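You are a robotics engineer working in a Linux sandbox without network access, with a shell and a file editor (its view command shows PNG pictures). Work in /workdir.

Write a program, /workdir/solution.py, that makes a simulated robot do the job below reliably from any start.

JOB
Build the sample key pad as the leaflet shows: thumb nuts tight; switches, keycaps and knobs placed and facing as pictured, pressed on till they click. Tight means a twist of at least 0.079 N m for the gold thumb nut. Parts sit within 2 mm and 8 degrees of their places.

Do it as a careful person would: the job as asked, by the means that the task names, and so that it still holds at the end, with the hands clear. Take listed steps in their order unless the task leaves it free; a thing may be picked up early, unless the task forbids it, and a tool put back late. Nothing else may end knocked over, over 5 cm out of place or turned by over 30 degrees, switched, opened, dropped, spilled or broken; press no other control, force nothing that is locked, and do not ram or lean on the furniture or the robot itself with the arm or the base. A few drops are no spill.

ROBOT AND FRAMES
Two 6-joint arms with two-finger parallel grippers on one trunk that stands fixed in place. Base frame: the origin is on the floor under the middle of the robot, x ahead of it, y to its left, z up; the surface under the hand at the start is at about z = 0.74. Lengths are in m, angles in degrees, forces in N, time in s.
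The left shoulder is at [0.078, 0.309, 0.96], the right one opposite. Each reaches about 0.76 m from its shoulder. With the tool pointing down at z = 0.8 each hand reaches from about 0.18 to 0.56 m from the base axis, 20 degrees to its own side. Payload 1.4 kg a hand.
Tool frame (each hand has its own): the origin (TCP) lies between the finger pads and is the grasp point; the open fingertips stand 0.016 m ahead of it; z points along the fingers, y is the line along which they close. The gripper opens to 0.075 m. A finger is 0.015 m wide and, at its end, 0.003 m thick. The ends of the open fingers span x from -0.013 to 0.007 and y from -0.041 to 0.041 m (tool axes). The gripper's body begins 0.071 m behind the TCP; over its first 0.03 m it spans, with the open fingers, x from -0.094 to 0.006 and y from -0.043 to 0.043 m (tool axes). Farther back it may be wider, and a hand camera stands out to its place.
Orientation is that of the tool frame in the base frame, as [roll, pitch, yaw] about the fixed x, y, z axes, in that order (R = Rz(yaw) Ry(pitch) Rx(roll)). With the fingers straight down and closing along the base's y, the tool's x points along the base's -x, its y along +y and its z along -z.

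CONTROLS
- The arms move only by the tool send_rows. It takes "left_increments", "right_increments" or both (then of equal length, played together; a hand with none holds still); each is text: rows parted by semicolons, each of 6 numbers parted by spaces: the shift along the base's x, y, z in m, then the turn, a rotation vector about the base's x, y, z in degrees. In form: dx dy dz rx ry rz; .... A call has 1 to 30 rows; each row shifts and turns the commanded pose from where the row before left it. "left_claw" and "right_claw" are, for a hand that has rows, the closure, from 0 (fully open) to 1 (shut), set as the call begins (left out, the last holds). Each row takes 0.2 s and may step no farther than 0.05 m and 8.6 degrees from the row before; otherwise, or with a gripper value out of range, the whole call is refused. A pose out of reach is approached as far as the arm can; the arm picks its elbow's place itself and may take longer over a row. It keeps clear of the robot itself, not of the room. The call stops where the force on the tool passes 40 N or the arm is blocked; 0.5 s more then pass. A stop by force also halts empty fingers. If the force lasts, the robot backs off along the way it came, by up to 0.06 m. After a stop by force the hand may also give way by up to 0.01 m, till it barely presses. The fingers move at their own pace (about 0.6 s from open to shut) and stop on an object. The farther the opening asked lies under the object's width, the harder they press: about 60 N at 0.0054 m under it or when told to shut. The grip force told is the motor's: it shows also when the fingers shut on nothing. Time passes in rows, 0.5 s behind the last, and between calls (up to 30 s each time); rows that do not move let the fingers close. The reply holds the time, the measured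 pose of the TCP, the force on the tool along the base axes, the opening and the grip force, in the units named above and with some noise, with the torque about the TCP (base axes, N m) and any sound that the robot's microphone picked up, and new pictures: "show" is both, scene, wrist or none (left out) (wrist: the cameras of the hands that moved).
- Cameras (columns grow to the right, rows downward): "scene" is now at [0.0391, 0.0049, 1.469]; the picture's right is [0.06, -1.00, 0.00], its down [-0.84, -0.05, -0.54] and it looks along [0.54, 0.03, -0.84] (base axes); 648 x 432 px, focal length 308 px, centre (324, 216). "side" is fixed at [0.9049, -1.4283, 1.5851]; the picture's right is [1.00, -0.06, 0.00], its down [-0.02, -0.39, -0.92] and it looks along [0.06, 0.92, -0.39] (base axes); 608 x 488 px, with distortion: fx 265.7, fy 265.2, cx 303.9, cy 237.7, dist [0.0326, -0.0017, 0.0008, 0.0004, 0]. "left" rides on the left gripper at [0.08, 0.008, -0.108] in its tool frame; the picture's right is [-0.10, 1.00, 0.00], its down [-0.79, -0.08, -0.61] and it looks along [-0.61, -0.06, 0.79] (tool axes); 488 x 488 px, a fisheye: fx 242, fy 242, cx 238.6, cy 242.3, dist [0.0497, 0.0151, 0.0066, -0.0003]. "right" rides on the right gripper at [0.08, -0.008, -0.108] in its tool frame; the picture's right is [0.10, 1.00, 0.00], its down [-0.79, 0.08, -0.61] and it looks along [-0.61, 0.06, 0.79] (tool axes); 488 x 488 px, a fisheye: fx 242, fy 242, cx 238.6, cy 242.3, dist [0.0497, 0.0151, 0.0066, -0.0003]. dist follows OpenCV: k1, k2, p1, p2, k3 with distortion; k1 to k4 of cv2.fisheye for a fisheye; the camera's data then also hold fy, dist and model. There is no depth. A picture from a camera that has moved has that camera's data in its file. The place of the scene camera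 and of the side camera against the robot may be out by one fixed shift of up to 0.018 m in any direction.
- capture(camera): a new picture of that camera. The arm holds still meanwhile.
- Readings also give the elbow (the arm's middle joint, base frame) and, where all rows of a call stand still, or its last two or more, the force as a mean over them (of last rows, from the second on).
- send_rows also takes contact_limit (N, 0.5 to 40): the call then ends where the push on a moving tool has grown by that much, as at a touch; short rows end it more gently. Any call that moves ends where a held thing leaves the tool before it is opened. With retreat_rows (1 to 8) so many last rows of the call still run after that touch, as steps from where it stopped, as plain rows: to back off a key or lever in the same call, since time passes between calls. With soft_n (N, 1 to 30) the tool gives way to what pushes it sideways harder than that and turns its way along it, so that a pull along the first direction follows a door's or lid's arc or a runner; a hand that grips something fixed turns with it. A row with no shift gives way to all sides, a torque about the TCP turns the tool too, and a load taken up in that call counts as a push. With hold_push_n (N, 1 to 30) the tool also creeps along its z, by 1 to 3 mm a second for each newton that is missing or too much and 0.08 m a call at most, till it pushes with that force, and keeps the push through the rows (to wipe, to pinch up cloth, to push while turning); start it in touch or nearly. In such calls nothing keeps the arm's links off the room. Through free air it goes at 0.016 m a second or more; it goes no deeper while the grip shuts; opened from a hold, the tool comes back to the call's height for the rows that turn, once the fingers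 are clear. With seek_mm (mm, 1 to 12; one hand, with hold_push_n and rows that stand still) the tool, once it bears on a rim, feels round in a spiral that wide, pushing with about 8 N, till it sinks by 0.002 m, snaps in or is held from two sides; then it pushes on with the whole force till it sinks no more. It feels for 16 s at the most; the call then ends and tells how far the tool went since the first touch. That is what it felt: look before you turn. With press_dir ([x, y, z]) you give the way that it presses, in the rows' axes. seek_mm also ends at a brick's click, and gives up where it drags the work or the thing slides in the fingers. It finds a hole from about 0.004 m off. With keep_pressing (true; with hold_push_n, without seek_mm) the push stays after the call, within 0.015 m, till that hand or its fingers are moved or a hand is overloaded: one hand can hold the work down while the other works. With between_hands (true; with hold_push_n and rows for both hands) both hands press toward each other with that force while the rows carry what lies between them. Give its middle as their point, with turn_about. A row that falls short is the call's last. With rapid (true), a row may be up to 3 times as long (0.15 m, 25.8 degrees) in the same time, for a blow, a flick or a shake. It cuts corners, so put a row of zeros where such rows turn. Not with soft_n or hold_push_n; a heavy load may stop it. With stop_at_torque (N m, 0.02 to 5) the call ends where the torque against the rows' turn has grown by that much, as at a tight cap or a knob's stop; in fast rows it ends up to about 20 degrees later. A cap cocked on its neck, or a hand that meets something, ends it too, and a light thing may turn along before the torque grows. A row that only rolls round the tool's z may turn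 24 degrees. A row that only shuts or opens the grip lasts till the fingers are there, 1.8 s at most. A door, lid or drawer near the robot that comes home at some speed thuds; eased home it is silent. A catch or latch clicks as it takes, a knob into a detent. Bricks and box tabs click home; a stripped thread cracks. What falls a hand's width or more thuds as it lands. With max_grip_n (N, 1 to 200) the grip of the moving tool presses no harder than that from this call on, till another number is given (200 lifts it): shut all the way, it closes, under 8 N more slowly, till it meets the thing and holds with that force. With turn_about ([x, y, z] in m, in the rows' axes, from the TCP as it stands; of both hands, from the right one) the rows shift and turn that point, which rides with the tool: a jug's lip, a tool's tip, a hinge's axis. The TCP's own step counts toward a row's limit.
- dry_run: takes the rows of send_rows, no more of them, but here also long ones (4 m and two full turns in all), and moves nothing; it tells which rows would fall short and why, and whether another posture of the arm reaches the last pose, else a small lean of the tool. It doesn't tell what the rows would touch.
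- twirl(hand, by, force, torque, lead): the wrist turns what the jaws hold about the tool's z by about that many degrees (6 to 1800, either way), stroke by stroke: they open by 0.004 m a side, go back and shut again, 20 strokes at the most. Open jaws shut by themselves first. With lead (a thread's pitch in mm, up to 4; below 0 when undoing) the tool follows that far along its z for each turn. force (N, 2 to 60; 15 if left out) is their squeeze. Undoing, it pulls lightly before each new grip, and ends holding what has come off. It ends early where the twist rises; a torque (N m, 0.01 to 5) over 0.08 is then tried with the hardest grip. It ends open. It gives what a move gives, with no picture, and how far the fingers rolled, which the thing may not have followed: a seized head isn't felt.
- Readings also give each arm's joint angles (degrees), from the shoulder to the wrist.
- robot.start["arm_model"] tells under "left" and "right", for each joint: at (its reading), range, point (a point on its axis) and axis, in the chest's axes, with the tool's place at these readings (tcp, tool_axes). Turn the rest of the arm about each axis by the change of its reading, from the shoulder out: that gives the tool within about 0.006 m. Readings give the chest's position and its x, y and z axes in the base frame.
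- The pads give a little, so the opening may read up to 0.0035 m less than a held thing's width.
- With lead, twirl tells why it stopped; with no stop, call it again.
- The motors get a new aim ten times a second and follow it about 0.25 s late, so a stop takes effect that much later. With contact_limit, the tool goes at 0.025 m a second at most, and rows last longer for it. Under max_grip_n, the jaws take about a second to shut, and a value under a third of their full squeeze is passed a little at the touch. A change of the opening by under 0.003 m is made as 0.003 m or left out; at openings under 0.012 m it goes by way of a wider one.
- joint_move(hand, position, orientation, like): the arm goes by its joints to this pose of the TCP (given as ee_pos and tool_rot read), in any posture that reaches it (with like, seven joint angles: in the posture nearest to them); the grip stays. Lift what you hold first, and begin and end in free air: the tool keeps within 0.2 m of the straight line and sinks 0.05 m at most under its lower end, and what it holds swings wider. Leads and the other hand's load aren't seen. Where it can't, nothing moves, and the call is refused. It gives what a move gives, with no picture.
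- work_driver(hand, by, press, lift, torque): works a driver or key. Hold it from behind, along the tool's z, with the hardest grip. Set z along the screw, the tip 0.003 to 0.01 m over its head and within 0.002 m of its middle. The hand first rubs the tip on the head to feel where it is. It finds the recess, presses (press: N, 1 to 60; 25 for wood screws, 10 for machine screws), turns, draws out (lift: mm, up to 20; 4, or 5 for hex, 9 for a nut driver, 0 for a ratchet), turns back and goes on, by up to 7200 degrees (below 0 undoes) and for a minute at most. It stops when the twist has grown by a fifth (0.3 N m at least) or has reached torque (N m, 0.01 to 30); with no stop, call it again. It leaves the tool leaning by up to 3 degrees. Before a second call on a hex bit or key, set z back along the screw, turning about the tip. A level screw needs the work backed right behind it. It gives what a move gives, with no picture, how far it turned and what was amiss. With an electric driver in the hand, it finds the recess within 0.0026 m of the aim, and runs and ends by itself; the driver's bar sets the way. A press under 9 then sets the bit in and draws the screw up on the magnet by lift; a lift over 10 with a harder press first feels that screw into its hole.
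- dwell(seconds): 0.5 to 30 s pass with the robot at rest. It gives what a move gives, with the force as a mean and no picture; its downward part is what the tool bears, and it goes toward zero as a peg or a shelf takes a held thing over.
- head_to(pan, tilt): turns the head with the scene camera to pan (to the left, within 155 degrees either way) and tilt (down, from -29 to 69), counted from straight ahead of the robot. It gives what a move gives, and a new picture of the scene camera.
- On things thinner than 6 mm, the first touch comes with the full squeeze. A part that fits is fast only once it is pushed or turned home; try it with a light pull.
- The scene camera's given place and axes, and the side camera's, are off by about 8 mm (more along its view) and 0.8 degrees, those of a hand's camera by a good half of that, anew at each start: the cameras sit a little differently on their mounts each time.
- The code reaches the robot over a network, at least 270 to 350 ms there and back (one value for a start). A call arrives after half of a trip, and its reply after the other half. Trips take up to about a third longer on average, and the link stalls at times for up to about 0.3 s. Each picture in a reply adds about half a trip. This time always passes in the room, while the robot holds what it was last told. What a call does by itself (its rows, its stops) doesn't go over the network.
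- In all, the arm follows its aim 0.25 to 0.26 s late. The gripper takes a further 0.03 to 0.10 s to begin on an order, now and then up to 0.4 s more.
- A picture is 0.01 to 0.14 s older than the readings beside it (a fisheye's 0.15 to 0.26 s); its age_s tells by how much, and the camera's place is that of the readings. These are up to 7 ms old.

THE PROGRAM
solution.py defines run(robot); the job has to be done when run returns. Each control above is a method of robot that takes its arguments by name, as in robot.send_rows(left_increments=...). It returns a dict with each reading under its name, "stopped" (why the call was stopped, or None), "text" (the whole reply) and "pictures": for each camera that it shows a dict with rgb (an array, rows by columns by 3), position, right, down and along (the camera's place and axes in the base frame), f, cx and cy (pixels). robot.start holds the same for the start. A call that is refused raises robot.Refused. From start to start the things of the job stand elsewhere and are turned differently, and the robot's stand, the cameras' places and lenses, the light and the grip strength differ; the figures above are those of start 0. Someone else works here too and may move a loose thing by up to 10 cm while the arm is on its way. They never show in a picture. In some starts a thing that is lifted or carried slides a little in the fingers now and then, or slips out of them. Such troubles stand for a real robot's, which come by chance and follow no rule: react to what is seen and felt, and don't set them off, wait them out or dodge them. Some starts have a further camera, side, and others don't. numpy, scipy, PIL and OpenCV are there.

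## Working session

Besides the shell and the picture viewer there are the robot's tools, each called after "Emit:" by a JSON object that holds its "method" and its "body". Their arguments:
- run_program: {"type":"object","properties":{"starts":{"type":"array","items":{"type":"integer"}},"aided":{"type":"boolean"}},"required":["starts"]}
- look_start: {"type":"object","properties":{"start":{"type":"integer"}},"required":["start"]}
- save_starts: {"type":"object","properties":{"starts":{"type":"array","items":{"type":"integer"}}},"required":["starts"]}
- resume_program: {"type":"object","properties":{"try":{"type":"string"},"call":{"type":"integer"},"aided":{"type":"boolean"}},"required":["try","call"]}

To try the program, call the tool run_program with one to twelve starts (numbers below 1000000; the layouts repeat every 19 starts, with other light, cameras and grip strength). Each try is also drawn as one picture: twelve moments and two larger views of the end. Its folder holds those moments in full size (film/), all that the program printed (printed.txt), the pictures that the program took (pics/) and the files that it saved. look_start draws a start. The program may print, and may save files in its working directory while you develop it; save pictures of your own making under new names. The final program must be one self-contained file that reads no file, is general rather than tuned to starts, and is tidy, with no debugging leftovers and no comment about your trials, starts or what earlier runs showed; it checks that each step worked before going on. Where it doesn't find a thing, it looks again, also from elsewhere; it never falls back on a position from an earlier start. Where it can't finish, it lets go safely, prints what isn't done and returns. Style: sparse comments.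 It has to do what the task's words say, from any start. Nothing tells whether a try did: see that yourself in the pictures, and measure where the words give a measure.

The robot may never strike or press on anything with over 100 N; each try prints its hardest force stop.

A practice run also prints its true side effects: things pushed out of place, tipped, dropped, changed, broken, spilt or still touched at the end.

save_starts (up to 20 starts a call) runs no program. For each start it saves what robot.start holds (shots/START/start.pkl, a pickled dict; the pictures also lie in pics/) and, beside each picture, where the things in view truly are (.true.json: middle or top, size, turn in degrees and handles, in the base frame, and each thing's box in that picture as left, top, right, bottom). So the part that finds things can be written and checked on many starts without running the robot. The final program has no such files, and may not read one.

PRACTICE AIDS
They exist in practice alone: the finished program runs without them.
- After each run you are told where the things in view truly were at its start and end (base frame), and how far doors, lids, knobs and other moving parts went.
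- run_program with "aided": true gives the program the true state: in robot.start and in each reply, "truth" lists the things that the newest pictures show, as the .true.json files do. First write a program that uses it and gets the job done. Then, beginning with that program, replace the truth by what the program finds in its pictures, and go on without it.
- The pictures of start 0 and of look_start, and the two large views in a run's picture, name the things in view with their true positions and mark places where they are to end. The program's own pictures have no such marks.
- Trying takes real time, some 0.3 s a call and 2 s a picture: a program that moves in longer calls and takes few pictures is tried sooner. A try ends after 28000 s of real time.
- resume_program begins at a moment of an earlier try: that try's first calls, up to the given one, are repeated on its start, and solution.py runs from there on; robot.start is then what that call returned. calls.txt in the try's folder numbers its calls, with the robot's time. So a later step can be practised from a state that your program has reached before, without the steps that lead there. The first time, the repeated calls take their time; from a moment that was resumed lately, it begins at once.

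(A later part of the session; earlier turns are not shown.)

```bash
cd /workdir; cat src/f_plan.py src/f_things.py
```

```text
# ---------------------------------------------------------------- the bench from above

CELL = 2 * MM
BENCH = np.array([[.16, -.56], [.78, .7]])
GRID = np.stack(np.meshgrid(*(np.arange(a, b, CELL) for a, b in BENCH.T), indexing='ij'), -1)
LEAFLET = .65  # beyond this, what is white may be the upright leaflet
LENGTHS = dict(base=(190, 50, 9), board=(186, 44, 2), plate=(188, 46, 4))
# Against the bench: log brightness, log red over green, log blue over green.
TINTS = dict(red=(-1., .97, -.01), brown=(-.8, .44, -.19), blue=(-.6, -.27, .51), yellow=(-.16, .3, -.87),
             white=(0, .12, .04), green=(-.28, -.57, -.36), orange=(-.5, .63, -.5), grey=(-.26, .08, .1),
             gold=(-.3, .25, -.48), silver=(-.05, .08, .09))
NEUTRAL = np.float32([.12, .06])


def disc(radius):
    n = 2 * int(round(radius / CELL)) + 1
    return cv2.getStructuringElement(cv2.MORPH_ELLIPSE, (n, n))


def cells(points):
    """The grid indices under points."""
    i = ((points[..., :2] - BENCH[0]) / CELL).round().astype(int).clip(0, np.array(GRID.shape[:2]) - 1)
    return i[..., 0], i[..., 1]


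def grid_hull(points):
    return cv2.convexHull(np.c_[cells(points)[::-1]].astype(np.int32))


def footprint(points, margin):
    mask = cv2.fillConvexPoly(np.zeros(GRID.shape[:2], np.uint8), grid_hull(points), 1)
    return cv2.dilate(mask, disc(margin)) > 0


def tint(colour):
    r, g, b = np.moveaxis(np.log(np.maximum(colour, 1e-3)), -1, 0)
    return np.stack([g, r - g, b - g], -1)


def unlike(tints, colour):
    """The squared distance from a colour, in spreads. Glare pales a colour but keeps its hue."""
    mean = np.float32(TINTS[colour])
    d, strength = tints - mean, np.linalg.norm(mean[1:] - NEUTRAL)
    a, b = (mean[1:] - NEUTRAL) / strength
    return (d[..., 0] / .35) ** 2 + ((a * d[..., 1] + b * d[..., 2]) / (.2 * strength + .03)) ** 2 + \
        ((b * d[..., 1] - a * d[..., 2]) / (.09 * strength + .03)) ** 2


def is_bare(tints):
    return (np.abs(tints[..., 0]) < .6) & (np.hypot(tints[..., 1], tints[..., 2]) < .06)


def is_black(tints):
    return tints[..., 0] < -.65


def covered(view, solids, margin=4):
    """The pixels that these solids cover."""
    mask = np.zeros(view.rgb.shape[:2], np.uint8)
    for _, _, V in solids:
        V = V[::1 + len(V) // 20]
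        a, b = np.triu_indices(len(V), 1)
        P = (V[a] + np.linspace(0, 1, 9)[:, None, None] * (V[b] - V[a])).reshape(-1, 3)
        P = P[unit(P)[:, 2] > .3]
        if len(P):
            cv2.fillConvexPoly(mask, cv2.convexHull(view.project(P).round().astype(np.int32)), 1)
    return cv2.dilate(mask, np.ones((2 * margin + 1,) * 2, np.uint8))


class Plan:
    """A picture laid flat on the bench, its colours counted in units of the bench's own."""

    def __init__(self, view, height=5 * MM, masked=()):
        self.view, self.eye, self.level = view, view.eye, TABLE + height
        self.mask = covered(view, view.hand) | covered(view, masked, 2)
        uv, self.seen = self.pixels(self.level)
        rgb = view.sample(smoothed(view), uv)
        self.bench = np.median(rgb[self.seen], 0) if self.seen.any() else np.float32([130] * 3)
        self.colour = rgb / self.bench
        self.tints = tint(self.colour)

    def pixels(self, level):
        X = carry(inv(self.eye), np.dstack([GRID, np.full(GRID.shape[:2], level)])).astype(np.float32)
        uv = self.view.project(X)
        steep = np.linalg.norm(X, axis=2) < 2.1 * (self.eye[2, 3] - level)
        return uv, steep & self.view.inside(uv) & (self.view.sample(self.mask, uv, cv2.INTER_NEAREST) == 0)

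    def patches(self, *kinds):
        """The cells of each patch that has the colours of these long parts."""
        r, g, b = self.colour.transpose(2, 0, 1)
        masks = dict(base=(r > 1.6 * g) & (r > 2.2 * b) & (r > .6), board=(b > 1.2 * g) & (b > 1.22 * r),
                     plate=(g < .62) & (r < 1.5 * b) & (b < 1.5 * r) & (b > .9 * g))
        mask = np.any([masks[kind] for kind in kinds], 0) & self.seen
        mask = cv2.morphologyEx(mask.astype(np.uint8), cv2.MORPH_CLOSE, disc(8 * MM))
        mask = cv2.morphologyEx(mask, cv2.MORPH_OPEN, disc(12 * MM))
        count, labels = cv2.connectedComponents(mask | cv2.dilate(mask, disc(16 * MM)) & ~self.seen)
        return [GRID[(labels == k) & (mask > 0)].astype(np.float32) for k in range(1, count)]

    def long_parts(self, *kinds):
        """Rough poses in the camera's frame of the patches that also have the size of the first."""
        length, width, top = np.array(LENGTHS[kinds[0]]) * MM
        for patch in self.patches(*kinds):
            centre, size, angle = cv2.minAreaRect(patch)
            scale = length / (max(size) + CELL)
            if .8 < scale < 1.2 and .7 < min(size) * scale / width < 1.4:
                middle = self.eye[:3, 3] + scale * (np.r_[centre, self.level] - self.eye[:3, 3])
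                for half in (0, 180):
                    yield inv(self.eye) @ pose(middle - top * UP, rz(angle + half + 90 * (size[1] > size[0])))

    def blobs(self, colour, anywhere, black=False):
        """The strength and the place of each small spot of this colour; unless anywhere, only near bare bench."""
        mask = ((unlike(self.tints, colour) < 8) & self.seen).astype(np.float32)
        if black:
            mask = np.maximum(mask, cv2.dilate(mask, disc(.014)) * is_black(self.tints) * self.seen)
        score = cv2.GaussianBlur(mask, (0, 0), 2.5) - cv2.GaussianBlur(mask, (0, 0), 8)
        peaks = (score > .3) & (score == cv2.dilate(score, np.ones((13, 13), np.uint8)))
        bare = cv2.blur((is_bare(self.tints) & self.seen).astype(np.float32), (35, 35))
        peaks &= bare >= np.where(GRID[..., 0] > LEAFLET + .05, .4, 0 if anywhere else .1)
        return zip(score[peaks], GRID[peaks])

    def carve(self, tops, parts):
        """Lower the map of heights wherever the picture shows, through the air, the bench or what is low on it."""
        t = tint(smoothed(self.view) / self.bench)
        bare, low = (cv2.erode(cv2.medianBlur(mask.astype(np.uint8), 5), np.ones((3, 3), np.uint8)) for mask in (
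            is_bare(t), is_bare(t) | (unlike(t, 'white') < 16) | covered(self.view, parts, 2)))
        for height in (0, .006, .012, .018, .032, .055):
            uv, seen = self.pixels(TABLE + height)
            free = self.view.sample(bare, uv, cv2.INTER_NEAREST) > 0
            if height > .015:
                ahead = (GRID[..., 0] - self.eye[0, 3]) * height / (self.eye[2, 3] - TABLE - height)
                free |= (self.view.sample(low, uv, cv2.INTER_NEAREST) > 0) & (GRID[..., 0] + ahead < LEAFLET)
            tops[free & seen] = np.minimum(tops[free & seen], height)


@lru_cache(4)
def bench_colour(view):
    return Plan(view).bench


# ---------------------------------------------------------------- the parts

ARROW = np.array([[0, -3.4], [1, 0], [0, 3.4]])
SYMBOLS = dict(white=[ARROW * [-4.5, 1] + [x, 0] for x in (0, 4.3)], green=[ARROW * [6.8, 1] - [2.9, 0]],
               orange=[square(2.5, 6.8, x) for x in (-1.95, 1.95)],
               grey=[ARROW * [5.9, 1] - [3.6, 0], square(2, 6.8, 2.7)])
SWITCHES, CAPS = ('red', 'brown', 'blue', 'yellow'), ('white', 'green', 'orange', 'grey')
FACE = np.stack(np.meshgrid(*[np.linspace(-5.5, 5.5, 23)] * 2), -1)
PATCH = np.array(list(product(np.arange(-17, 17.1, 1.1), repeat=2))) * MM
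# In mm: the heights of its middle, of the fingertips on it and of its top, and its width where it is gripped.
# In degrees: the turn between grips, and the tilts at which it can lie. In N: its weight.
Kind = namedtuple('Kind', 'middle tips top width period rests weight')
KINDS = dict(base=Kind(7, 2.5, DECK, 50, 180, [0], 5.7), board=Kind(5, 2.2, BOARD_THICK, 12, 90, [0], .3),
             plate=Kind(3, .5, PLATE_THICK, 46, 180, [0], .6), nut=Kind(7.5, .8, 13.8, 13.5, 15, [0, 90, 180], 0),
             switch=Kind(7.5, 5.5, 10.8, 15.4, 90, [0, 76, 90, 145], 0),
             cap=Kind(5.5, .8, 10.5, 18, 90, [0, 90, 180], 0), knob=Kind(8, .8, 16, 18, 15, [0, 90, 180], 0))
GRIP_SPOTS = dict(base=(0, -20, 20), board=SHAFTS, plate=(0, -20, 20, -40, 40))
LEANING, TILTS = 10, (22, 45, 70, 92, 115, 140, 160, 180)


def upright(T, z=TABLE):
    return pose([T[0, 3], T[1, 3], z], rz(yaw_of(T)))


def colours(view, T, points):
    """The picture's colours at points of a thing (mm), and whether the hand leaves each in sight."""
    X = carry(T, np.asarray(points, float) * MM)
    uv = view.project(X)
    shown = view.inside(uv) & ~hidden(view.hand, X, MM)
    return view.sample(smoothed(view), uv[:, None])[:, 0], shown


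def patch(view, middle):
    """A grid of points across the line of sight about this one, their tints, and whether each is in sight."""
    across = unit(np.cross(middle, [0, 1, 0]))
    X = middle + PATCH @ [across, np.cross(unit(middle), across)]
    c, shown = colours(view, np.eye(4), X / MM)
    return X, tint(c / bench_colour(view)), shown


def label_side(view, T):
    """Above zero if the base's white label shows where this pose has it, below if it shows opposite."""
    spots = np.array([[x, -22, DECK] for x in range(-72, -25, 4)])
    (a, seen_a), (b, seen_b) = (colours(view, T, spots * [s, s, 1]) for s in (1, -1))
    white = [np.median(c[s, 2] / c[s, 0]) > .6 if s.sum() > 2 else None for c, s in ((a, seen_a), (b, seen_b))]
    return sum(sign * (2 * w - 1) for sign, w in zip((1, -1), white) if w is not None)


def symbol(colour):
    image = np.zeros((89, 89), np.float32)
    for outline in SYMBOLS[colour]:
        cv2.fillConvexPoly(image, (outline * 8 + 44).round().astype(np.int32), -1 if colour == 'white' else 1)
    return cv2.GaussianBlur(image, (0, 0), 5)[::4, ::4].ravel()


class Thing:
    """A part. T is where it lies (None if unknown or in a hand), on a floor; seat is its place on the base, once fitted."""

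    def __init__(self, kind, colour=None):
        self.kind, self.colour, self.name = kind, colour, (colour + ' ' if colour else '') + kind
        self.shape, self.spec, self.long = SHAPES[kind], KINDS[kind], kind in LENGTHS
        self.corners, self.middle = self.shape.corners(), self.spec.middle * MM * UP
        self.outline = self.shape.points[::7 if self.long else 12]
        self.opening = (self.spec.width + (16 if self.spec.width > 20 else 12)) * MM
        self.symmetry = 180 if colour == 'orange' else dict(switch=90, nut=1, knob=1).get(kind, 360)
        self.T = self.mark = self.seat = None
        self.floor, self.missed, self.decoys, self.stops = TABLE, [], [], []

    @property
    def place(self):
        return carry(self.T, self.middle)

    @property
    def foot(self):
        return np.r_[self.place[:2], self.floor]

    @property
    def tipped(self):
        return not self.long and tilt_of(self.T) > LEANING

    def rests(self, T):
        self.T = T
        if self.kind in ('board', 'plate') or self.tipped or self.floor > TABLE:
            self.mark = Landmark(T, LOOSE)
        else:
            self.mark = Landmark(upright(T), FLAT if self.long else STANDING)

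    def misses(self, P):
        """How often the hand has had trouble with it in this pose."""
        return sum(close(P, M, 8, 10) for M in self.missed)

    def rest(self, tilt):
        """The tilt at which it comes to lie if let go at this one."""
        return min(self.spec.rests, key=lambda rest: abs(rest - tilt))

    def lying(self, point, R):
        """The pose with this turn in which it lies at the point."""
        return pose(point - [*(R @ self.middle)[:2], (self.corners @ R[2]).min()], R)

    def aligned(self, T, like):
        """Of the poses in which it looks the same as at T, the one nearest to like."""
        return T @ pose(R=rz(-round(yaw_of(inv(like) @ T) / self.symmetry) * self.symmetry))

    def seen(self, view, fit, floor=None):
        """Its pose by a fit. A picture hardly tells how far off a small part is, but that lies on its floor."""
        if self.T is not None and self.T[:3, 2] @ (view.eye @ fit.T)[:3, 2] > .9:
            fit.T = self.aligned(fit.T, inv(view.eye) @ self.T)
        T = view.eye @ fit.T
        ray = unit(carry(T, self.middle) - view.eye[:3, 3])
        low = (floor or self.floor) - carry(T, self.corners)[:, 2].min()
        return T if self.long else pose(ray * low * ray[2] / (ray[2] ** 2 + .06)) @ T

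    def regions(self, view, T):
        """The tints that show on its body, on a switch's foot and stem, and round about it."""
        X, tints, shown = patch(view, carry(T, self.middle))
        solids = moved(self.shape.solids, T)
        core, exact, grown, wide = (depths(solids, X, grow * MM) for grow in (-.7, 0, 1, 3.5))
        body = int(self.kind == 'switch')
        masks = [core[k] < np.delete(grown, k, 0).min(0, initial=9) for k in (body, 0)]
        masks += [exact.argmin(0) > 1, (grown.min(0) > 9) & (wide.min(0) < 9)]
        own = masks[0] | masks[1]
        telling = shown & (view.sample(view.burnt, view.project(X)[:, None], cv2.INTER_NEAREST)[:, 0] == 0)
        return [tints[mask & telling] for mask in masks] if shown[own].sum() > .5 * own.sum() else None

    def centred(self, view, point):
        """The place on the floor under the middle of what shows near the point in its colour, or black."""
        eye = view.eye
        for _ in range(2):
            X, tints, shown = patch(view, carry(inv(eye), point + self.middle))
            own = (unlike(tints, self.colour) < 10) | is_black(tints) & (self.kind == 'switch')
            own &= shown & (np.hypot(*PATCH.T) < .014)
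            if own.any():
                ray = eye[:3, :3] @ X[own].mean(0)
                point = eye[:3, 3] + ray * (point[2] + self.middle[2] - eye[2, 3]) / ray[2] - self.middle
        return point

    def judge(self, view, fit):
        """How well a fit bears out this small part. Turns a keycap's fit the way its symbol points."""
        regions = self.regions(view, fit.T)
        if regions is None or fit.count < 20:
            return 0
        body, foot, stem, around = regions
        if self.kind == 'switch' and self.T is not None and tilt_of(self.T) > 120:  # it may show only its black foot
            body = np.vstack([body] + [TINTS[self.colour]] * 8)
        if len(body) < 8:
            return 0
        alike = (unlike(around, self.colour) < 9) & (np.hypot(*(around - np.median(body, 0))[:, 1:].T) < .05)
        score = fit.quality + .05 - .5 * (unlike(body, self.colour) > 10).mean() - .5 * alike.sum() / (len(alike) + 1)
        tilt = tilt_of(view.eye @ fit.T)
        score -= .04 * (tilt > LEANING) + np.clip(.01 * (abs(tilt - self.rest(tilt)) - 8), 0, .06)
        if self.kind == 'switch':
            black = is_black(foot) & (unlike(foot, self.colour) > 10)
            contrast = 1 - 3 * is_black(around).sum() / (len(around) + 1) * (self.floor == TABLE)
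            score += .1 * min(1, black.sum() / 100) * contrast - .4 * (~black).sum() / (len(foot) + 20)
            pale = np.hypot(*(stem[:, 1:] - NEUTRAL).T) < .75 * np.median(np.hypot(*(body[:, 1:] - NEUTRAL).T))
            return score + .2 * (pale.sum() + 2) / (len(stem) + 4) - .1
        toward = unit(inv(fit.T)[:3, 3])[2]
        if abs(toward) < .42:
            return score - .04
        face = np.dstack([FACE, np.full((23, 23), self.spec.top * (toward > 0))]).reshape(-1, 3)
        c, shown = colours(view, fit.T, face * ([1, 1, 1] if self.kind == 'cap' else [.7, .7, 1]))
        if shown.mean() < .8:
            return 0
        light = np.log(c[:, 2] + 6)
        if toward < 0:  # the socket in its underside shows dark
            light = np.log(c.sum(1))
            return score + np.clip(np.median(light) - light[np.hypot(*face[:, :2].T) < 2.1].mean() - .2, -.2, .05)
        if self.kind != 'cap':
            return score + .1 - min(.5, 2.5 * light[shown].std())
        turns = [np.rot90(np.arange(23 * 23).reshape(23, 23), -k).ravel() for k in range(4)]
        match = [np.corrcoef(light[shown], symbol(self.colour)[i][shown])[0, 1]
                 for i in turns[:2 if self.colour == 'orange' else 4]]
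        fit.T = fit.T @ pose(R=rz(90 * np.argmax(match) * (tilt <= LEANING)))
        return score + .8 * (np.nan_to_num(max(match)) - .8)

    def identify(self, view, point, tilts):
        """The score and the fit of this small part near the point, however it is turned."""
        fits, eye = [], inv(view.eye)
        point = self.centred(view, point) if any(tilts) else point
        for tilt in tilts:
            sigma = spread(3, 8) if tilt else spread(3, .3, 8, 1.5)
            for yaw in range(0, 360, 20) if tilt % 180 else range(0, self.spec.period, 23):
                T = eye @ self.lying(point, rz(yaw) @ ry(tilt))
                fit = view.locate(self.shape, T, sigma, view.hand, 1 if tilt else 2)
                if (tilt_of(view.eye @ fit.T) > LEANING) == bool(tilt) or not fits:
                    fits.append((self.judge(view, fit), fit))
        return max(fits, key=lambda f: f[0])

    def grips(self, T, rough=False):
        """The tool poses, in its own frame, in which to grip it when it lies at T; each with a cost.

        Rough ones come from every side, and leave open how it will sit in the fingers.
        """
        tipped = not self.long and tilt_of(T) > LEANING
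        middle, level = self.middle if self.long else .0075 * UP, np.eye(4)
        if tipped:
            place = carry(T, self.middle)
            middle = (place - carry(T, self.corners).min(0)) * UP
            level = inv(T) @ pose(place - middle, rz(yaw_of(T @ pose(R=rz(90))) - 90))
        spots, wide = GRIP_SPOTS.get(self.kind, [0]), self.spec.width > 20
        headings = range(0, 360, 15 if rough else 180 if tipped else self.spec.period)
        twists = (0, -15, 15, -30, 30) if self.kind in ('switch', 'cap') and not (tipped or rough) else [0]
        for x, heading, pitch, roll in product(spots, headings, (0, 15, 30, 42, 49, 53, -15, -30),
                                               (0, -7, 7) if wide else [0]):
            for twist in twists if pitch > 40 else [0]:
                R = facing(heading + twist, pitch, roll)
                low = (self.spec.tips if self.long or not (pitch or tipped) else .8) * MM
                low -= min(R[2, 0] * corner for corner in (4.5 * MM, -7.3 * MM))
                tip = middle + [x * MM, 0, 0] + R[:, 2] * (low - middle[2]) / R[2, 2]
                cost = .3 * abs(pitch) + 4 * max(0, pitch - 44) + .5 * abs(x - spots[0]) + 4 * abs(roll) + abs(twist)
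                yield cost, level @ pose(tip - R @ TIP, R)

    def squared(self, G):
        """The grip G once the shutting fingers have turned the part square to them."""
        across = G[:3, 1]
        askew = np.cross(across, np.sign(across) * (np.arange(3) == np.abs(across).argmax())) * (self.spec.period == 90)
        R = turn(unit(askew) * np.arcsin(np.linalg.norm(askew)))
        return pose(self.middle - R @ self.middle, R) @ G

    def raised(self, P, height):
        """The tool pose P, drawn back off it."""
        return pose(height * (self.T[:3, 2] if self.long else UP)) @ P
```

```bash
cd /workdir; sed -n 262,300p src/g_bench.py; cat src/i_job.py src/z_run.py
```

```text
    def search(self, thing, last=None):
        """Find a thing: near where it was last, else anywhere on the bench or on the pad, and again from other sides."""
        thing.T, thing.decoys = None, thing.decoys[-3:]
        arms = [arm for arm in self.ready if arm.held] or self.ready
        if last is not None:
            arm = self.spotter(last)
            for swing, height in ((0, .22), (70, .26), (-70, .26)):
                if self.spot(self.look(arm, last, swing, 0, height), thing, False):
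                    return
        for arm in arms:
            views = self.tour(arm)
            if self.spot(views + (self.hunt(thing, views) if thing.long else []), thing, False):
                return
        if self.plate.seat is not None and self.base.T is not None and not thing.long:
            top = carry(self.base.T, PLATE_TOP * MM * UP)
            views = [v for swing in (60, -60) for v in self.look(self.spotter(top), top, swing, 0, .2)]
            if self.spot(views, thing, True, footprint(carry(self.base.T, self.base.corners), 0), top[2]):
                return
        for arm, x in product(arms, (.3, .47, .64)):
            views = [v for y in (.44, .26, .08) for v in self.look(arm, np.array([x, y * arm.sign, TABLE]), 60 - 200 * y)]
            if self.spot(views, thing, True):
                return
        thing.decoys, self.vain_searches = [], self.vain_searches + 1
        raise Stuck('cannot find the ' + thing.name)

    def see(self, view, thing, sigma):
        """A fit of the thing near where it is believed to be."""
        near = [t for t in self.lying_about(thing) if t.long or apart(t.place, thing.place) < .12]
        if thing.tipped or thing in (self.board, self.plate):
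            sigma = np.r_[[sigma[0]] * 3, [sigma[5]] * 3]
        return view.locate(thing.shape, inv(view.eye) @ thing.T, sigma, view.hand + self.solids(view, near))

    def confirm(self, arm, thing):
        """Look at the thing under the hand till a picture bears out the one before. Returns whether it is there."""
        for misses in range(4):
            view = arm.snap()
            fit = self.see(view, thing, spread(4, .4, 3 if thing.long else 6, 1.5))
            score = fit.quality
            if not thing.long:


# ---------------------------------------------------------------- building the key pad

# In mm: the heights on the base at which a part sits home and at which it meets the rim of its place,
# how far off it is set on that rim to feel its height, and how near it has to be to go in.
Mate = namedtuple('Mate', 'home rim aside play')
MATES = dict(board=Mate(RAILS, STUD_TOP, 0, .9), plate=Mate(RAILS + BOARD_THICK, STUD_TOP, 0, .9),
             nut=Mate(PLATE_TOP, STUD_TOP, 4.5, .9), switch=Mate(18.6, PLATE_TOP, 4, .9),
             cap=Mate(30, 33.3, 5, 1.2), knob=Mate(24.6, 36, 5.5, .8))
DOUBT = 3.6  # mm by which a picture may misjudge a height
BENT = np.radians(38)  # an elbow straighter than this is too vague for fitting parts
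SWING, STROKES = 104, 11
TIGHT, WRIST_FRICTION = .079, .065  # N m


class Hole:
    """Where a hole may still be, as a cloud of guesses of its shift and turn, thinned out by each miss."""

    def __init__(self, play, lever):
        self.scale = np.array([1, 1, np.radians(lever)]) / play
        self.guesses = np.random.default_rng(0).standard_t(5, (500, 3)) * [.9, .8, .5 if lever > 20 else 0]
        self.guesses[0], self.weights = 0, np.ones(500)

    def near(self, offsets):
        return np.exp(-.5 * (((self.guesses - offsets[..., None, :]) * self.scale) ** 2).sum(-1))

    def likeliest(self):
        return self.guesses[np.argmax(self.near(self.guesses) @ self.weights)]

    def not_at(self, where):
        self.weights *= 1 - .85 * self.near(where)


class Job(Handler):
    def __init__(self, robot):
        super().__init__(robot)
        self.home, self.misjudged = None, 0
        self.flaws, self.buttons, self.snapped = [], {}, 0
        self.steps = [('base', None, 0), ('board', None, 0), ('plate', None, 0)] + \
            [('nut', 'gold', x) for x in STUDS] + [('switch', c, x) for c, x in zip(SWITCHES, KEYS)] + \
            [('cap', c, x) for c, x in zip(CAPS, KEYS)] + [('knob', 'silver', x) for x in SHAFTS]

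    @property
    def clicks(self):
        return sum(arm.clicks for arm in self.arms)

    @property
    def clicked(self):
        """Whether the part at hand has snapped home, and whatever popped off meanwhile has too."""
        return self.clicks > self.snapped

    def build(self):
        while self.steps:
            for attempt in range(8):
                try:
                    self.recover()
                    for arm in self.arms[len(self.ready):1 if self.home is None and attempt < 3 else 2]:
                        self.get_bearings(arm)
                    self.step(*self.steps[0])
                    break
                except Exception as trouble:
                    self.report(trouble)
                    if self.vain_searches > 3:
                        return
            else:
                return
            self.steps.pop(0)
            self.vain_searches = 0

    def report(self, trouble):
        print('Trouble:', trouble)

    def step(self, kind, colour, x):
        if kind == 'base':
            return self.place_base()
        if self.base.T is None or not close(self.home, self.base.T, 25, 15):
            self.place_base()
        seat = pose([x * MM, 0, MATES[kind].home * MM])
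        spare = [t for t in self.long + self.small if (t.kind, t.colour) == (kind, colour) and t.seat is None]
        thing = min(spare, key=lambda t: 9 if t.T is None else apart(t.place, carry(self.base.T, seat[:3, 3])))
        arm, seat = self.fetch(thing, self.goal_finder(thing, seat))
        self.misjudged, self.snapped = 0, max(self.snapped, self.clicks)
        if thing.long:
            self.thread(arm, seat)
            askew = self.misfit(arm, thing, seat)
            if askew is not None:
                thing.rests(askew)
                raise Stuck('the %s does not sit right' % thing.name)
        elif kind == 'nut':
            self.screw_on(arm, seat)
        else:
            self.press_on(arm, seat)
        thing.seat, self.base.shape = seat, Shape().add(self.base.shape).add(thing.shape, seat)

    def site(self):
        """The best place for the base within reach of both hands, and the things that lie in its way."""
        self.heights()
        room, things, best = room_map(self.tops > 0), self.lying_about(self.base), []
        for x, y, yaw in product(np.arange(.315, .37, .01), np.arange(-.05, .065, .01), range(-20, 21, 5)):
            T = pose([x, y, TABLE], rz(yaw - 90))
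            outline = carry(T, self.base.outline)
            blockers = [t for t in things if apart(t.place, (x, y)) < .25
                        and (np.abs(carry(inv(T) @ t.T, t.outline)[:, :2]) < [.109, .041]).all(1).any()]
            cost = 700 * np.hypot(1.5 * (x - .32), y) + .8 * abs(yaw) + sum(100 if t.long else 30 for t in blockers)
            if outline[:, 0].min() > .282:
                best.append((cost + 2e4 * max(0, .012 - room[cells(outline)].min()), T, blockers))
        return min(best, key=lambda b: b[0])[1:]

    def place_base(self):
        if self.base.T is None:
            self.search(self.base)
        views = None
        for _ in range(14):
            site, blockers = self.site()
            self.reserved = footprint(carry(site, self.base.corners), .02)
            if blockers:
                self.fetch(min(blockers, key=lambda t: not t.long))
            elif views is None:
                points = carry(site, [[-.045, 0, 0], [.045, 0, 0]])
                views = [v for p, swing in zip(points, (-40, 40)) for v in self.look(self.spotter(p), p, swing, 0, .21)]
                self.census(views, self.reserved)
            else:
                break
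        else:
            raise Stuck('cannot clear a place for the base')

        def goal_for(arm, G):
            return next((T for T in (site, site @ pose(R=rz(180)))
                         if all(arm.reaches(lifted(T @ G, dz)) is not None for dz in (0, .03))), None)
        self.put(*self.fetch(self.base, goal_for))
        if apart(self.base.place, site[:3, 3]) > .015:
            raise Stuck('the base is not where it was put')
        self.home = self.base.T

    def goal_finder(self, thing, seat):
        """A function that gives the seat, turned if the part allows, to which an arm can bring it with a grip."""
        seats, known = [seat @ pose(R=rz(a)) for a in range(0, 360, max(thing.symmetry, 15))], {}

        def suits(arm, S):
            P = self.base.T @ S
            if thing.kind == 'nut':
                bearing = arm.bearing(P[:3, 3])
                if abs(wrap(yaw_of(P) + 180 - bearing - SWING)) > 7.6:
                    return False
                poses = [pose(P[:3, 3], facing(bearing + a)) for a in np.linspace(-SWING, SWING, 9)]
            elif thing.long or abs(S[0, 1]) < .1:
                poses = [P]
            else:
                return False
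            key = arm, tuple(P.round(2).ravel())
            if key not in known:
                postures = (arm.reaches(T, 4) for T in poses + [lifted(P, .03)])
                known[key] = all(q is not None and q[2] > BENT for q in postures) and \
                    (not thing.long or self.beside(arm, P, 4))
            return known[key]

        def goal_for(arm, G):
            if G[2, 2] > -(.8 if thing.long else .99):
                return None
            return next((S for S in seats if suits(arm, S @ G)), None)
        return goal_for

    def beside(self, arm, P, margin):
        """Tool poses within reach, raised and to either side of P, from which a long part does not hide the base."""
        poses = [pose(self.base.T[:3, :3] @ [0, y, .026]) @ P for y in (-.045, .045)]
        return [T for T in poses if arm.reaches(T, margin) is not None]

    def see_pad(self, view, blockers, prior=None):
        """A fit of the base with all that is on it, or None."""
        T, sigma = (upright(self.base.T), spread(3, .3, 1.5, 1.5)) if prior is None else (prior, spread(1, .2, .7, .05))
        sigma[3] /= 6  # so narrow a thing shows little of its roll
        fit = view.locate(self.base.shape, inv(view.eye) @ T, sigma, view.hand + blockers)
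        return fit if fit.quality > .38 else None

    def sight(self, arm, seat, rim=None):
        """Where the seat is, from a picture that also shows the part in the hand.

        A part that rests on a rim of known height (mm) tells by how much the pictures misjudge heights.
        """
        kind = arm.held.kind
        for _ in range(4):
            view = arm.snap()
            blockers = self.see_held(view)
            fit = self.see_pad(view, blockers)
            if fit:
                last, self.base.T = self.base.T, view.eye @ fit.T
                if close(last, self.base.T, 4, 2):
                    break
        else:
            self.search(self.base, self.base.place)
            raise Stuck('the base has been moved')
        seen = self.landing(arm, self.base.T @ seat)[1]
        if rim is not None and abs(rim - seen) < DOUBT:
            self.misjudged = seen - rim
        if self.misjudged:
            ray = carry(self.base.T, seat[:3, 3]) - view.eye[:3, 3]
            felt = pose(ray / ray[2] * self.misjudged * MM) @ self.base.T
            fit = self.see_pad(view, blockers, felt) or Fit(inv(view.eye) @ felt)
        layer = dict(nut=self.base, knob=self.board).get(kind, self.plate)
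        T = fit.T
        if self.plate.seat is not None:
            at = np.eye(4) if layer is self.base else layer.seat
            others = [s for t in self.long + self.small if t is not layer and t.seat is not None
                      for s in moved(t.shape.solids, T @ t.seat)]
            fit = view.refine(SHAPES[layer.kind], T @ at, T @ at, spread(.5, .02, .3, .02), view.hand + blockers + others)
            T = fit.T @ inv(at) if fit.quality > .4 else T
        target = view.eye @ T @ seat
        return lifted(target, (self.landing(arm, target)[1] - seen + self.misjudged) * MM)

    def run_up(self, arm, T):
        """Tool poses that bring the part down to T rolling, so that the sideways joints come to rest alike each time."""
        roll = turn(rz(arm.bearing(T[:3, 3]))[:, 0] * np.radians(2))
        return pose(T[:3, 3] + .005 * UP, roll @ T[:3, :3]) @ inv(arm.hold), T @ inv(arm.hold)

    def peck(self, arm, target, shift, rim, depth=11):
        """Come down on the target, shifted (mm, mm, degrees). Returns how far off it the part stops, and how high."""
        T = target @ pose([shift[0] * MM, shift[1] * MM, rim * MM], rz(shift[2]))
        P, now = T @ inv(arm.hold), arm.tool()
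        arm.go(lifted(now, max(0, P[2, 3] + .006 - now[2, 3])), *self.run_up(arm, lifted(T, .004)),
               lifted(P, -depth * MM), step=.0035)
        if arm.dropped() and not self.clicked:
            raise Stuck('the %s slipped out' % arm.held.name)
        return self.landing(arm, target)

    def landing(self, arm, target):
        d = offset(target, arm.tool() @ arm.hold)
        return np.r_[d[:2] / MM, np.degrees(d[5])], d[2] / MM

    def thread(self, arm, seat):
        """Lower the board or the plate over both studs."""
        mate = MATES[arm.held.kind]
        rim, hole, bias = mate.rim - mate.home, Hole(mate.play, STUDS[1]), np.zeros(3)
        for attempt in range(16):
            if attempt % 8 == 0:
                P = self.base.T @ seat @ inv(arm.hold)
                sides = self.beside(arm, P, 1) or [lifted(P, .026)]
                side = min(sides, key=lambda T: T[:3, 0] @ T[:3, 3]) @ arm.hold
                arm.go(lifted(arm.tool(), .015 * bool(attempt)), step=.008)
                self.travel(arm, lifted(side, .005) @ inv(arm.hold))
                arm.go(*self.run_up(arm, side), step=.0035)
                target = self.sight(arm, seat)
                arm.go(target @ pose([0, 0, (rim + 12) * MM]) @ inv(arm.hold), step=.01)
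            aim = hole.likeliest()
            landed, height = self.peck(arm, target, aim + bias, rim, 7)
            if height < rim - 2.5:
                arm.go(lifted(arm.tool(), -(min(height, 9) + 8) * MM), step=.004)
                self.see_held(arm.snap())
                if np.abs(carry(inv(target) @ arm.tool() @ arm.hold, np.outer(STUDS, [MM, 0, 0]))[:, 2]).max() < .005:
                    return self.let_go(arm)
            hole.not_at(landed)
            bias += .5 * (aim - landed).clip(-2, 2)
        raise Stuck('the %s does not go over the studs' % arm.held.name)

    def entries(self, arm, seat):
        """Feel for the seat with a small part. Yields the seat's pose each time that the part has sunk in or clicked."""
        kind = arm.held.kind
        mate, axes = MATES[kind], inv(seat)[:3, :3]
        rim, hole, bias = mate.rim - mate.home, Hole(mate.play, 0), np.zeros(3)
        shy = axes[:, 0] * (kind == 'cap')  # away from the cap before it
        self.travel(arm, self.base.T @ seat @ pose([0, 0, (rim + 14) * MM]) @ inv(arm.hold))
        target, level = self.sight(arm, seat), False
        for attempt in range(20):
            aim = hole.likeliest() + .3 * shy if level else axes[:, 1] * mate.aside + 1.8 * shy
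            landed, height = self.peck(arm, target, aim + bias, rim)
            if not self.clicked and height > rim - (2 if level else DOUBT):
                bias[:2] = (bias + (.5 if level else .3) * (aim - landed).clip(-2, 2))[:2].clip(-3, 3)
                if kind != 'nut' and np.hypot(*landed[:2]) < 1.5 and height < rim + .5:
                    arm.press(target[:3, 3], 11)
                target = self.sight(arm, seat, None if level else rim)
                landed, height = self.landing(arm, target)
            if self.clicked or height < rim - 1.5:
                yield target
            elif height > rim + 2:
                bias += .6 * shy
            if level:
                hole.not_at(landed * [1, 1, 0])
            level = attempt % 8 < 7 and height < rim + 1.8 and (level or np.hypot(*landed[:2]) > 2.5)
        raise Stuck('the %s does not go in' % arm.held.name)

    def bear_down(self, arm, point, forces):
        for force in forces:
            if not self.clicked:
                arm.press(point, force)
                if arm.stopped:
                    break

    def press_on(self, arm, seat):
        """Press the part in with the grip and, if the fingertips meet the plate before it clicks, from above."""
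        thing, mate, x = arm.held, MATES[arm.held.kind], seat[0, 3]
        for target in self.entries(arm, seat):
            self.bear_down(arm, target[:3, 3], (11, 18, 24))
            if self.clicked:
                break
            arm.press(target[:3, 3], 5)
            landed, height = self.landing(arm, self.sight(arm, seat))
            if height < mate.rim - mate.home - 1.5 and np.hypot(*landed[:2]) < 2:
                break
        R, top = arm.tool()[:3, :3], carry(arm.tool() @ arm.hold, thing.corners[:, 2].max() * UP)
        self.buttons[x] = arm, inv(self.base.T) @ pose(top - R @ TIP, R)
        self.let_go(arm)
        for key in [x] + sorted(self.buttons, key=lambda key: abs(key - x)) + [x]:
            if not self.clicked:
                self.push(*self.buttons[key])
        if not self.clicked:
            if self.misfit(arm, thing, seat) is not None:
                self.search(thing, top * [1, 1, 0] + TABLE * UP)
                raise Stuck('the %s has come off' % thing.name)
            self.flaws.append('the %s has not clicked' % thing.name)
        self.snapped = self.clicks

    def push(self, arm, button):
        """Press on the top of a fitted part with shut fingers."""
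        P = self.base.T @ button
        self.travel(arm, lifted(P, .014), 0)
        arm.jaws(0)
        arm.go(lifted(P, -.007), step=.0035)
        self.bear_down(arm, carry(P, TIP), (18, 24, 29, 33))
        arm.relax()
        arm.go(lifted(P, .018), step=.008)

    def caught(self, arm, seat):
        """Whether the nut has taken the thread: under a light pull it stays down, or brings the pad up with it."""
        low = arm.tool()
        arm.go(lifted(low, .007), step=.004)
        if (arm.tool() - low)[2, 3] < .0035:
            return True
        arm.go(lifted(low, .016), step=.004)
        view, x = arm.snap(), seat[0, 3]
        raised = pose([-x, 0, 0], turn([0, -(arm.tool() - low)[2, 3] / (2 * x), 0])) @ pose([x, 0, 0])
        left, taken = (view.locate(self.base.shape, inv(view.eye) @ self.base.T @ T, spread(2, 1), view.hand).quality
                       for T in (np.eye(4), raised))
        return taken > max(left, .3)

    def screw_on(self, arm, seat):
        nut = arm.held
        for _ in self.entries(arm, seat):
            start = arm.tool()
            axis = (start @ arm.hold)[:3, 3]
            lead = wrap(yaw_of(start) + 180 - arm.bearing(axis))
            first, last = min(0, SWING - lead), -SWING - lead
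            arm.spin(start, axis, 0, last, 3, 8)
            if self.caught(arm, seat):
                break
            self.travel(arm, lifted(start, .015))
        arm.send([arm.solve(pose(axis, rz(last)) @ pose(-axis) @ start, arm.q)] * 2)
        start = start @ pose([(inv(start) @ [*axis, 1])[0] + .001, 0, 0])  # the nut in the middle of the pads
        arm.held = None
        for stroke in range(1, 3 * STROKES):
            arm.spin(start, axis, last, first, 0, 20, 2, claw=nut.opening + .002, rapid=True)
            turned = self.tighten(arm, start, axis, first) if stroke >= STROKES else first
            if turned is None:
                break
            arm.spin(start, axis, turned, last, 0, 16, 5, claw=0, max_grip_n=8, rapid=True)
            if arm.stopped or arm.width < .009:
                arm.jaws(nut.opening + .012)
                arm.go(pose(axis, rz(last)) @ pose(-axis) @ start, step=.004)
        else:
            self.flaws.append('a nut is not tight')
        arm.held = nut
        self.let_go(arm)

    def tighten(self, arm, start, axis, angle):
        """Turn the nut a little at a time with a hard grip. Returns None once it is tight, else the angle reached."""
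        arm.jaws(0)
        twists = [0]
        for _ in range(10):
            arm.spin(start, axis, angle, angle - 4, 0, 2)
            angle -= 4
            twists.append(abs(arm.command[5] - arm.q[5]) * STIFFNESS[5] - WRIST_FRICTION)
            if np.mean(twists[-2:]) > 2.5 * TIGHT:
                return None
        return None if np.mean(sorted(twists)[-2:]) > 2 * TIGHT else angle

    def misfit(self, arm, thing, seat):
        """None if the thing is seen to sit on its seat, else its likeliest pose."""
        whole = Shape().add(self.base.shape).add(thing.shape, seat)
        for attempt in range(3):
            view = next(iter(self.look(arm, self.base.place, 70 * (-1) ** attempt, 0, .2)), None) if attempt else None
            view = view or arm.snap()
            T = inv(view.eye) @ upright(self.base.T)
            T = view.locate(whole, T, spread(2, .3, 1, 1.5), view.hand).T @ seat
            sigma = spread(2, 2) if thing.long else spread(1, 2, 3, 1)
            fit = view.locate(thing.shape, T, sigma, view.hand + moved(self.base.shape.solids, T @ inv(seat)))
            score = fit.quality if thing.long else thing.judge(view, Fit(fit.T, count=fit.count, quality=fit.quality)) + .15
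            if score > .5 and close(T, fit.T, 3.5, 2.5 if thing.long else 7):
                return None
        return view.eye @ fit.T

    def finish(self):
        """Leave nothing in the hands, and the hands clear."""
        for tidy in (self.recover, self.recover, self.recover, lambda: [self.park(arm) for arm in self.arms]):
            try:
                tidy()
            except Exception as trouble:
                self.report(trouble)


def run(robot):
    job = Job(robot)
    job.build()
    job.finish()
    left = job.flaws + [(colour + ' ' if colour else '') + kind for kind, colour, _ in job.steps]
    if left:
        print('Not done:', ', '.join(left))
```

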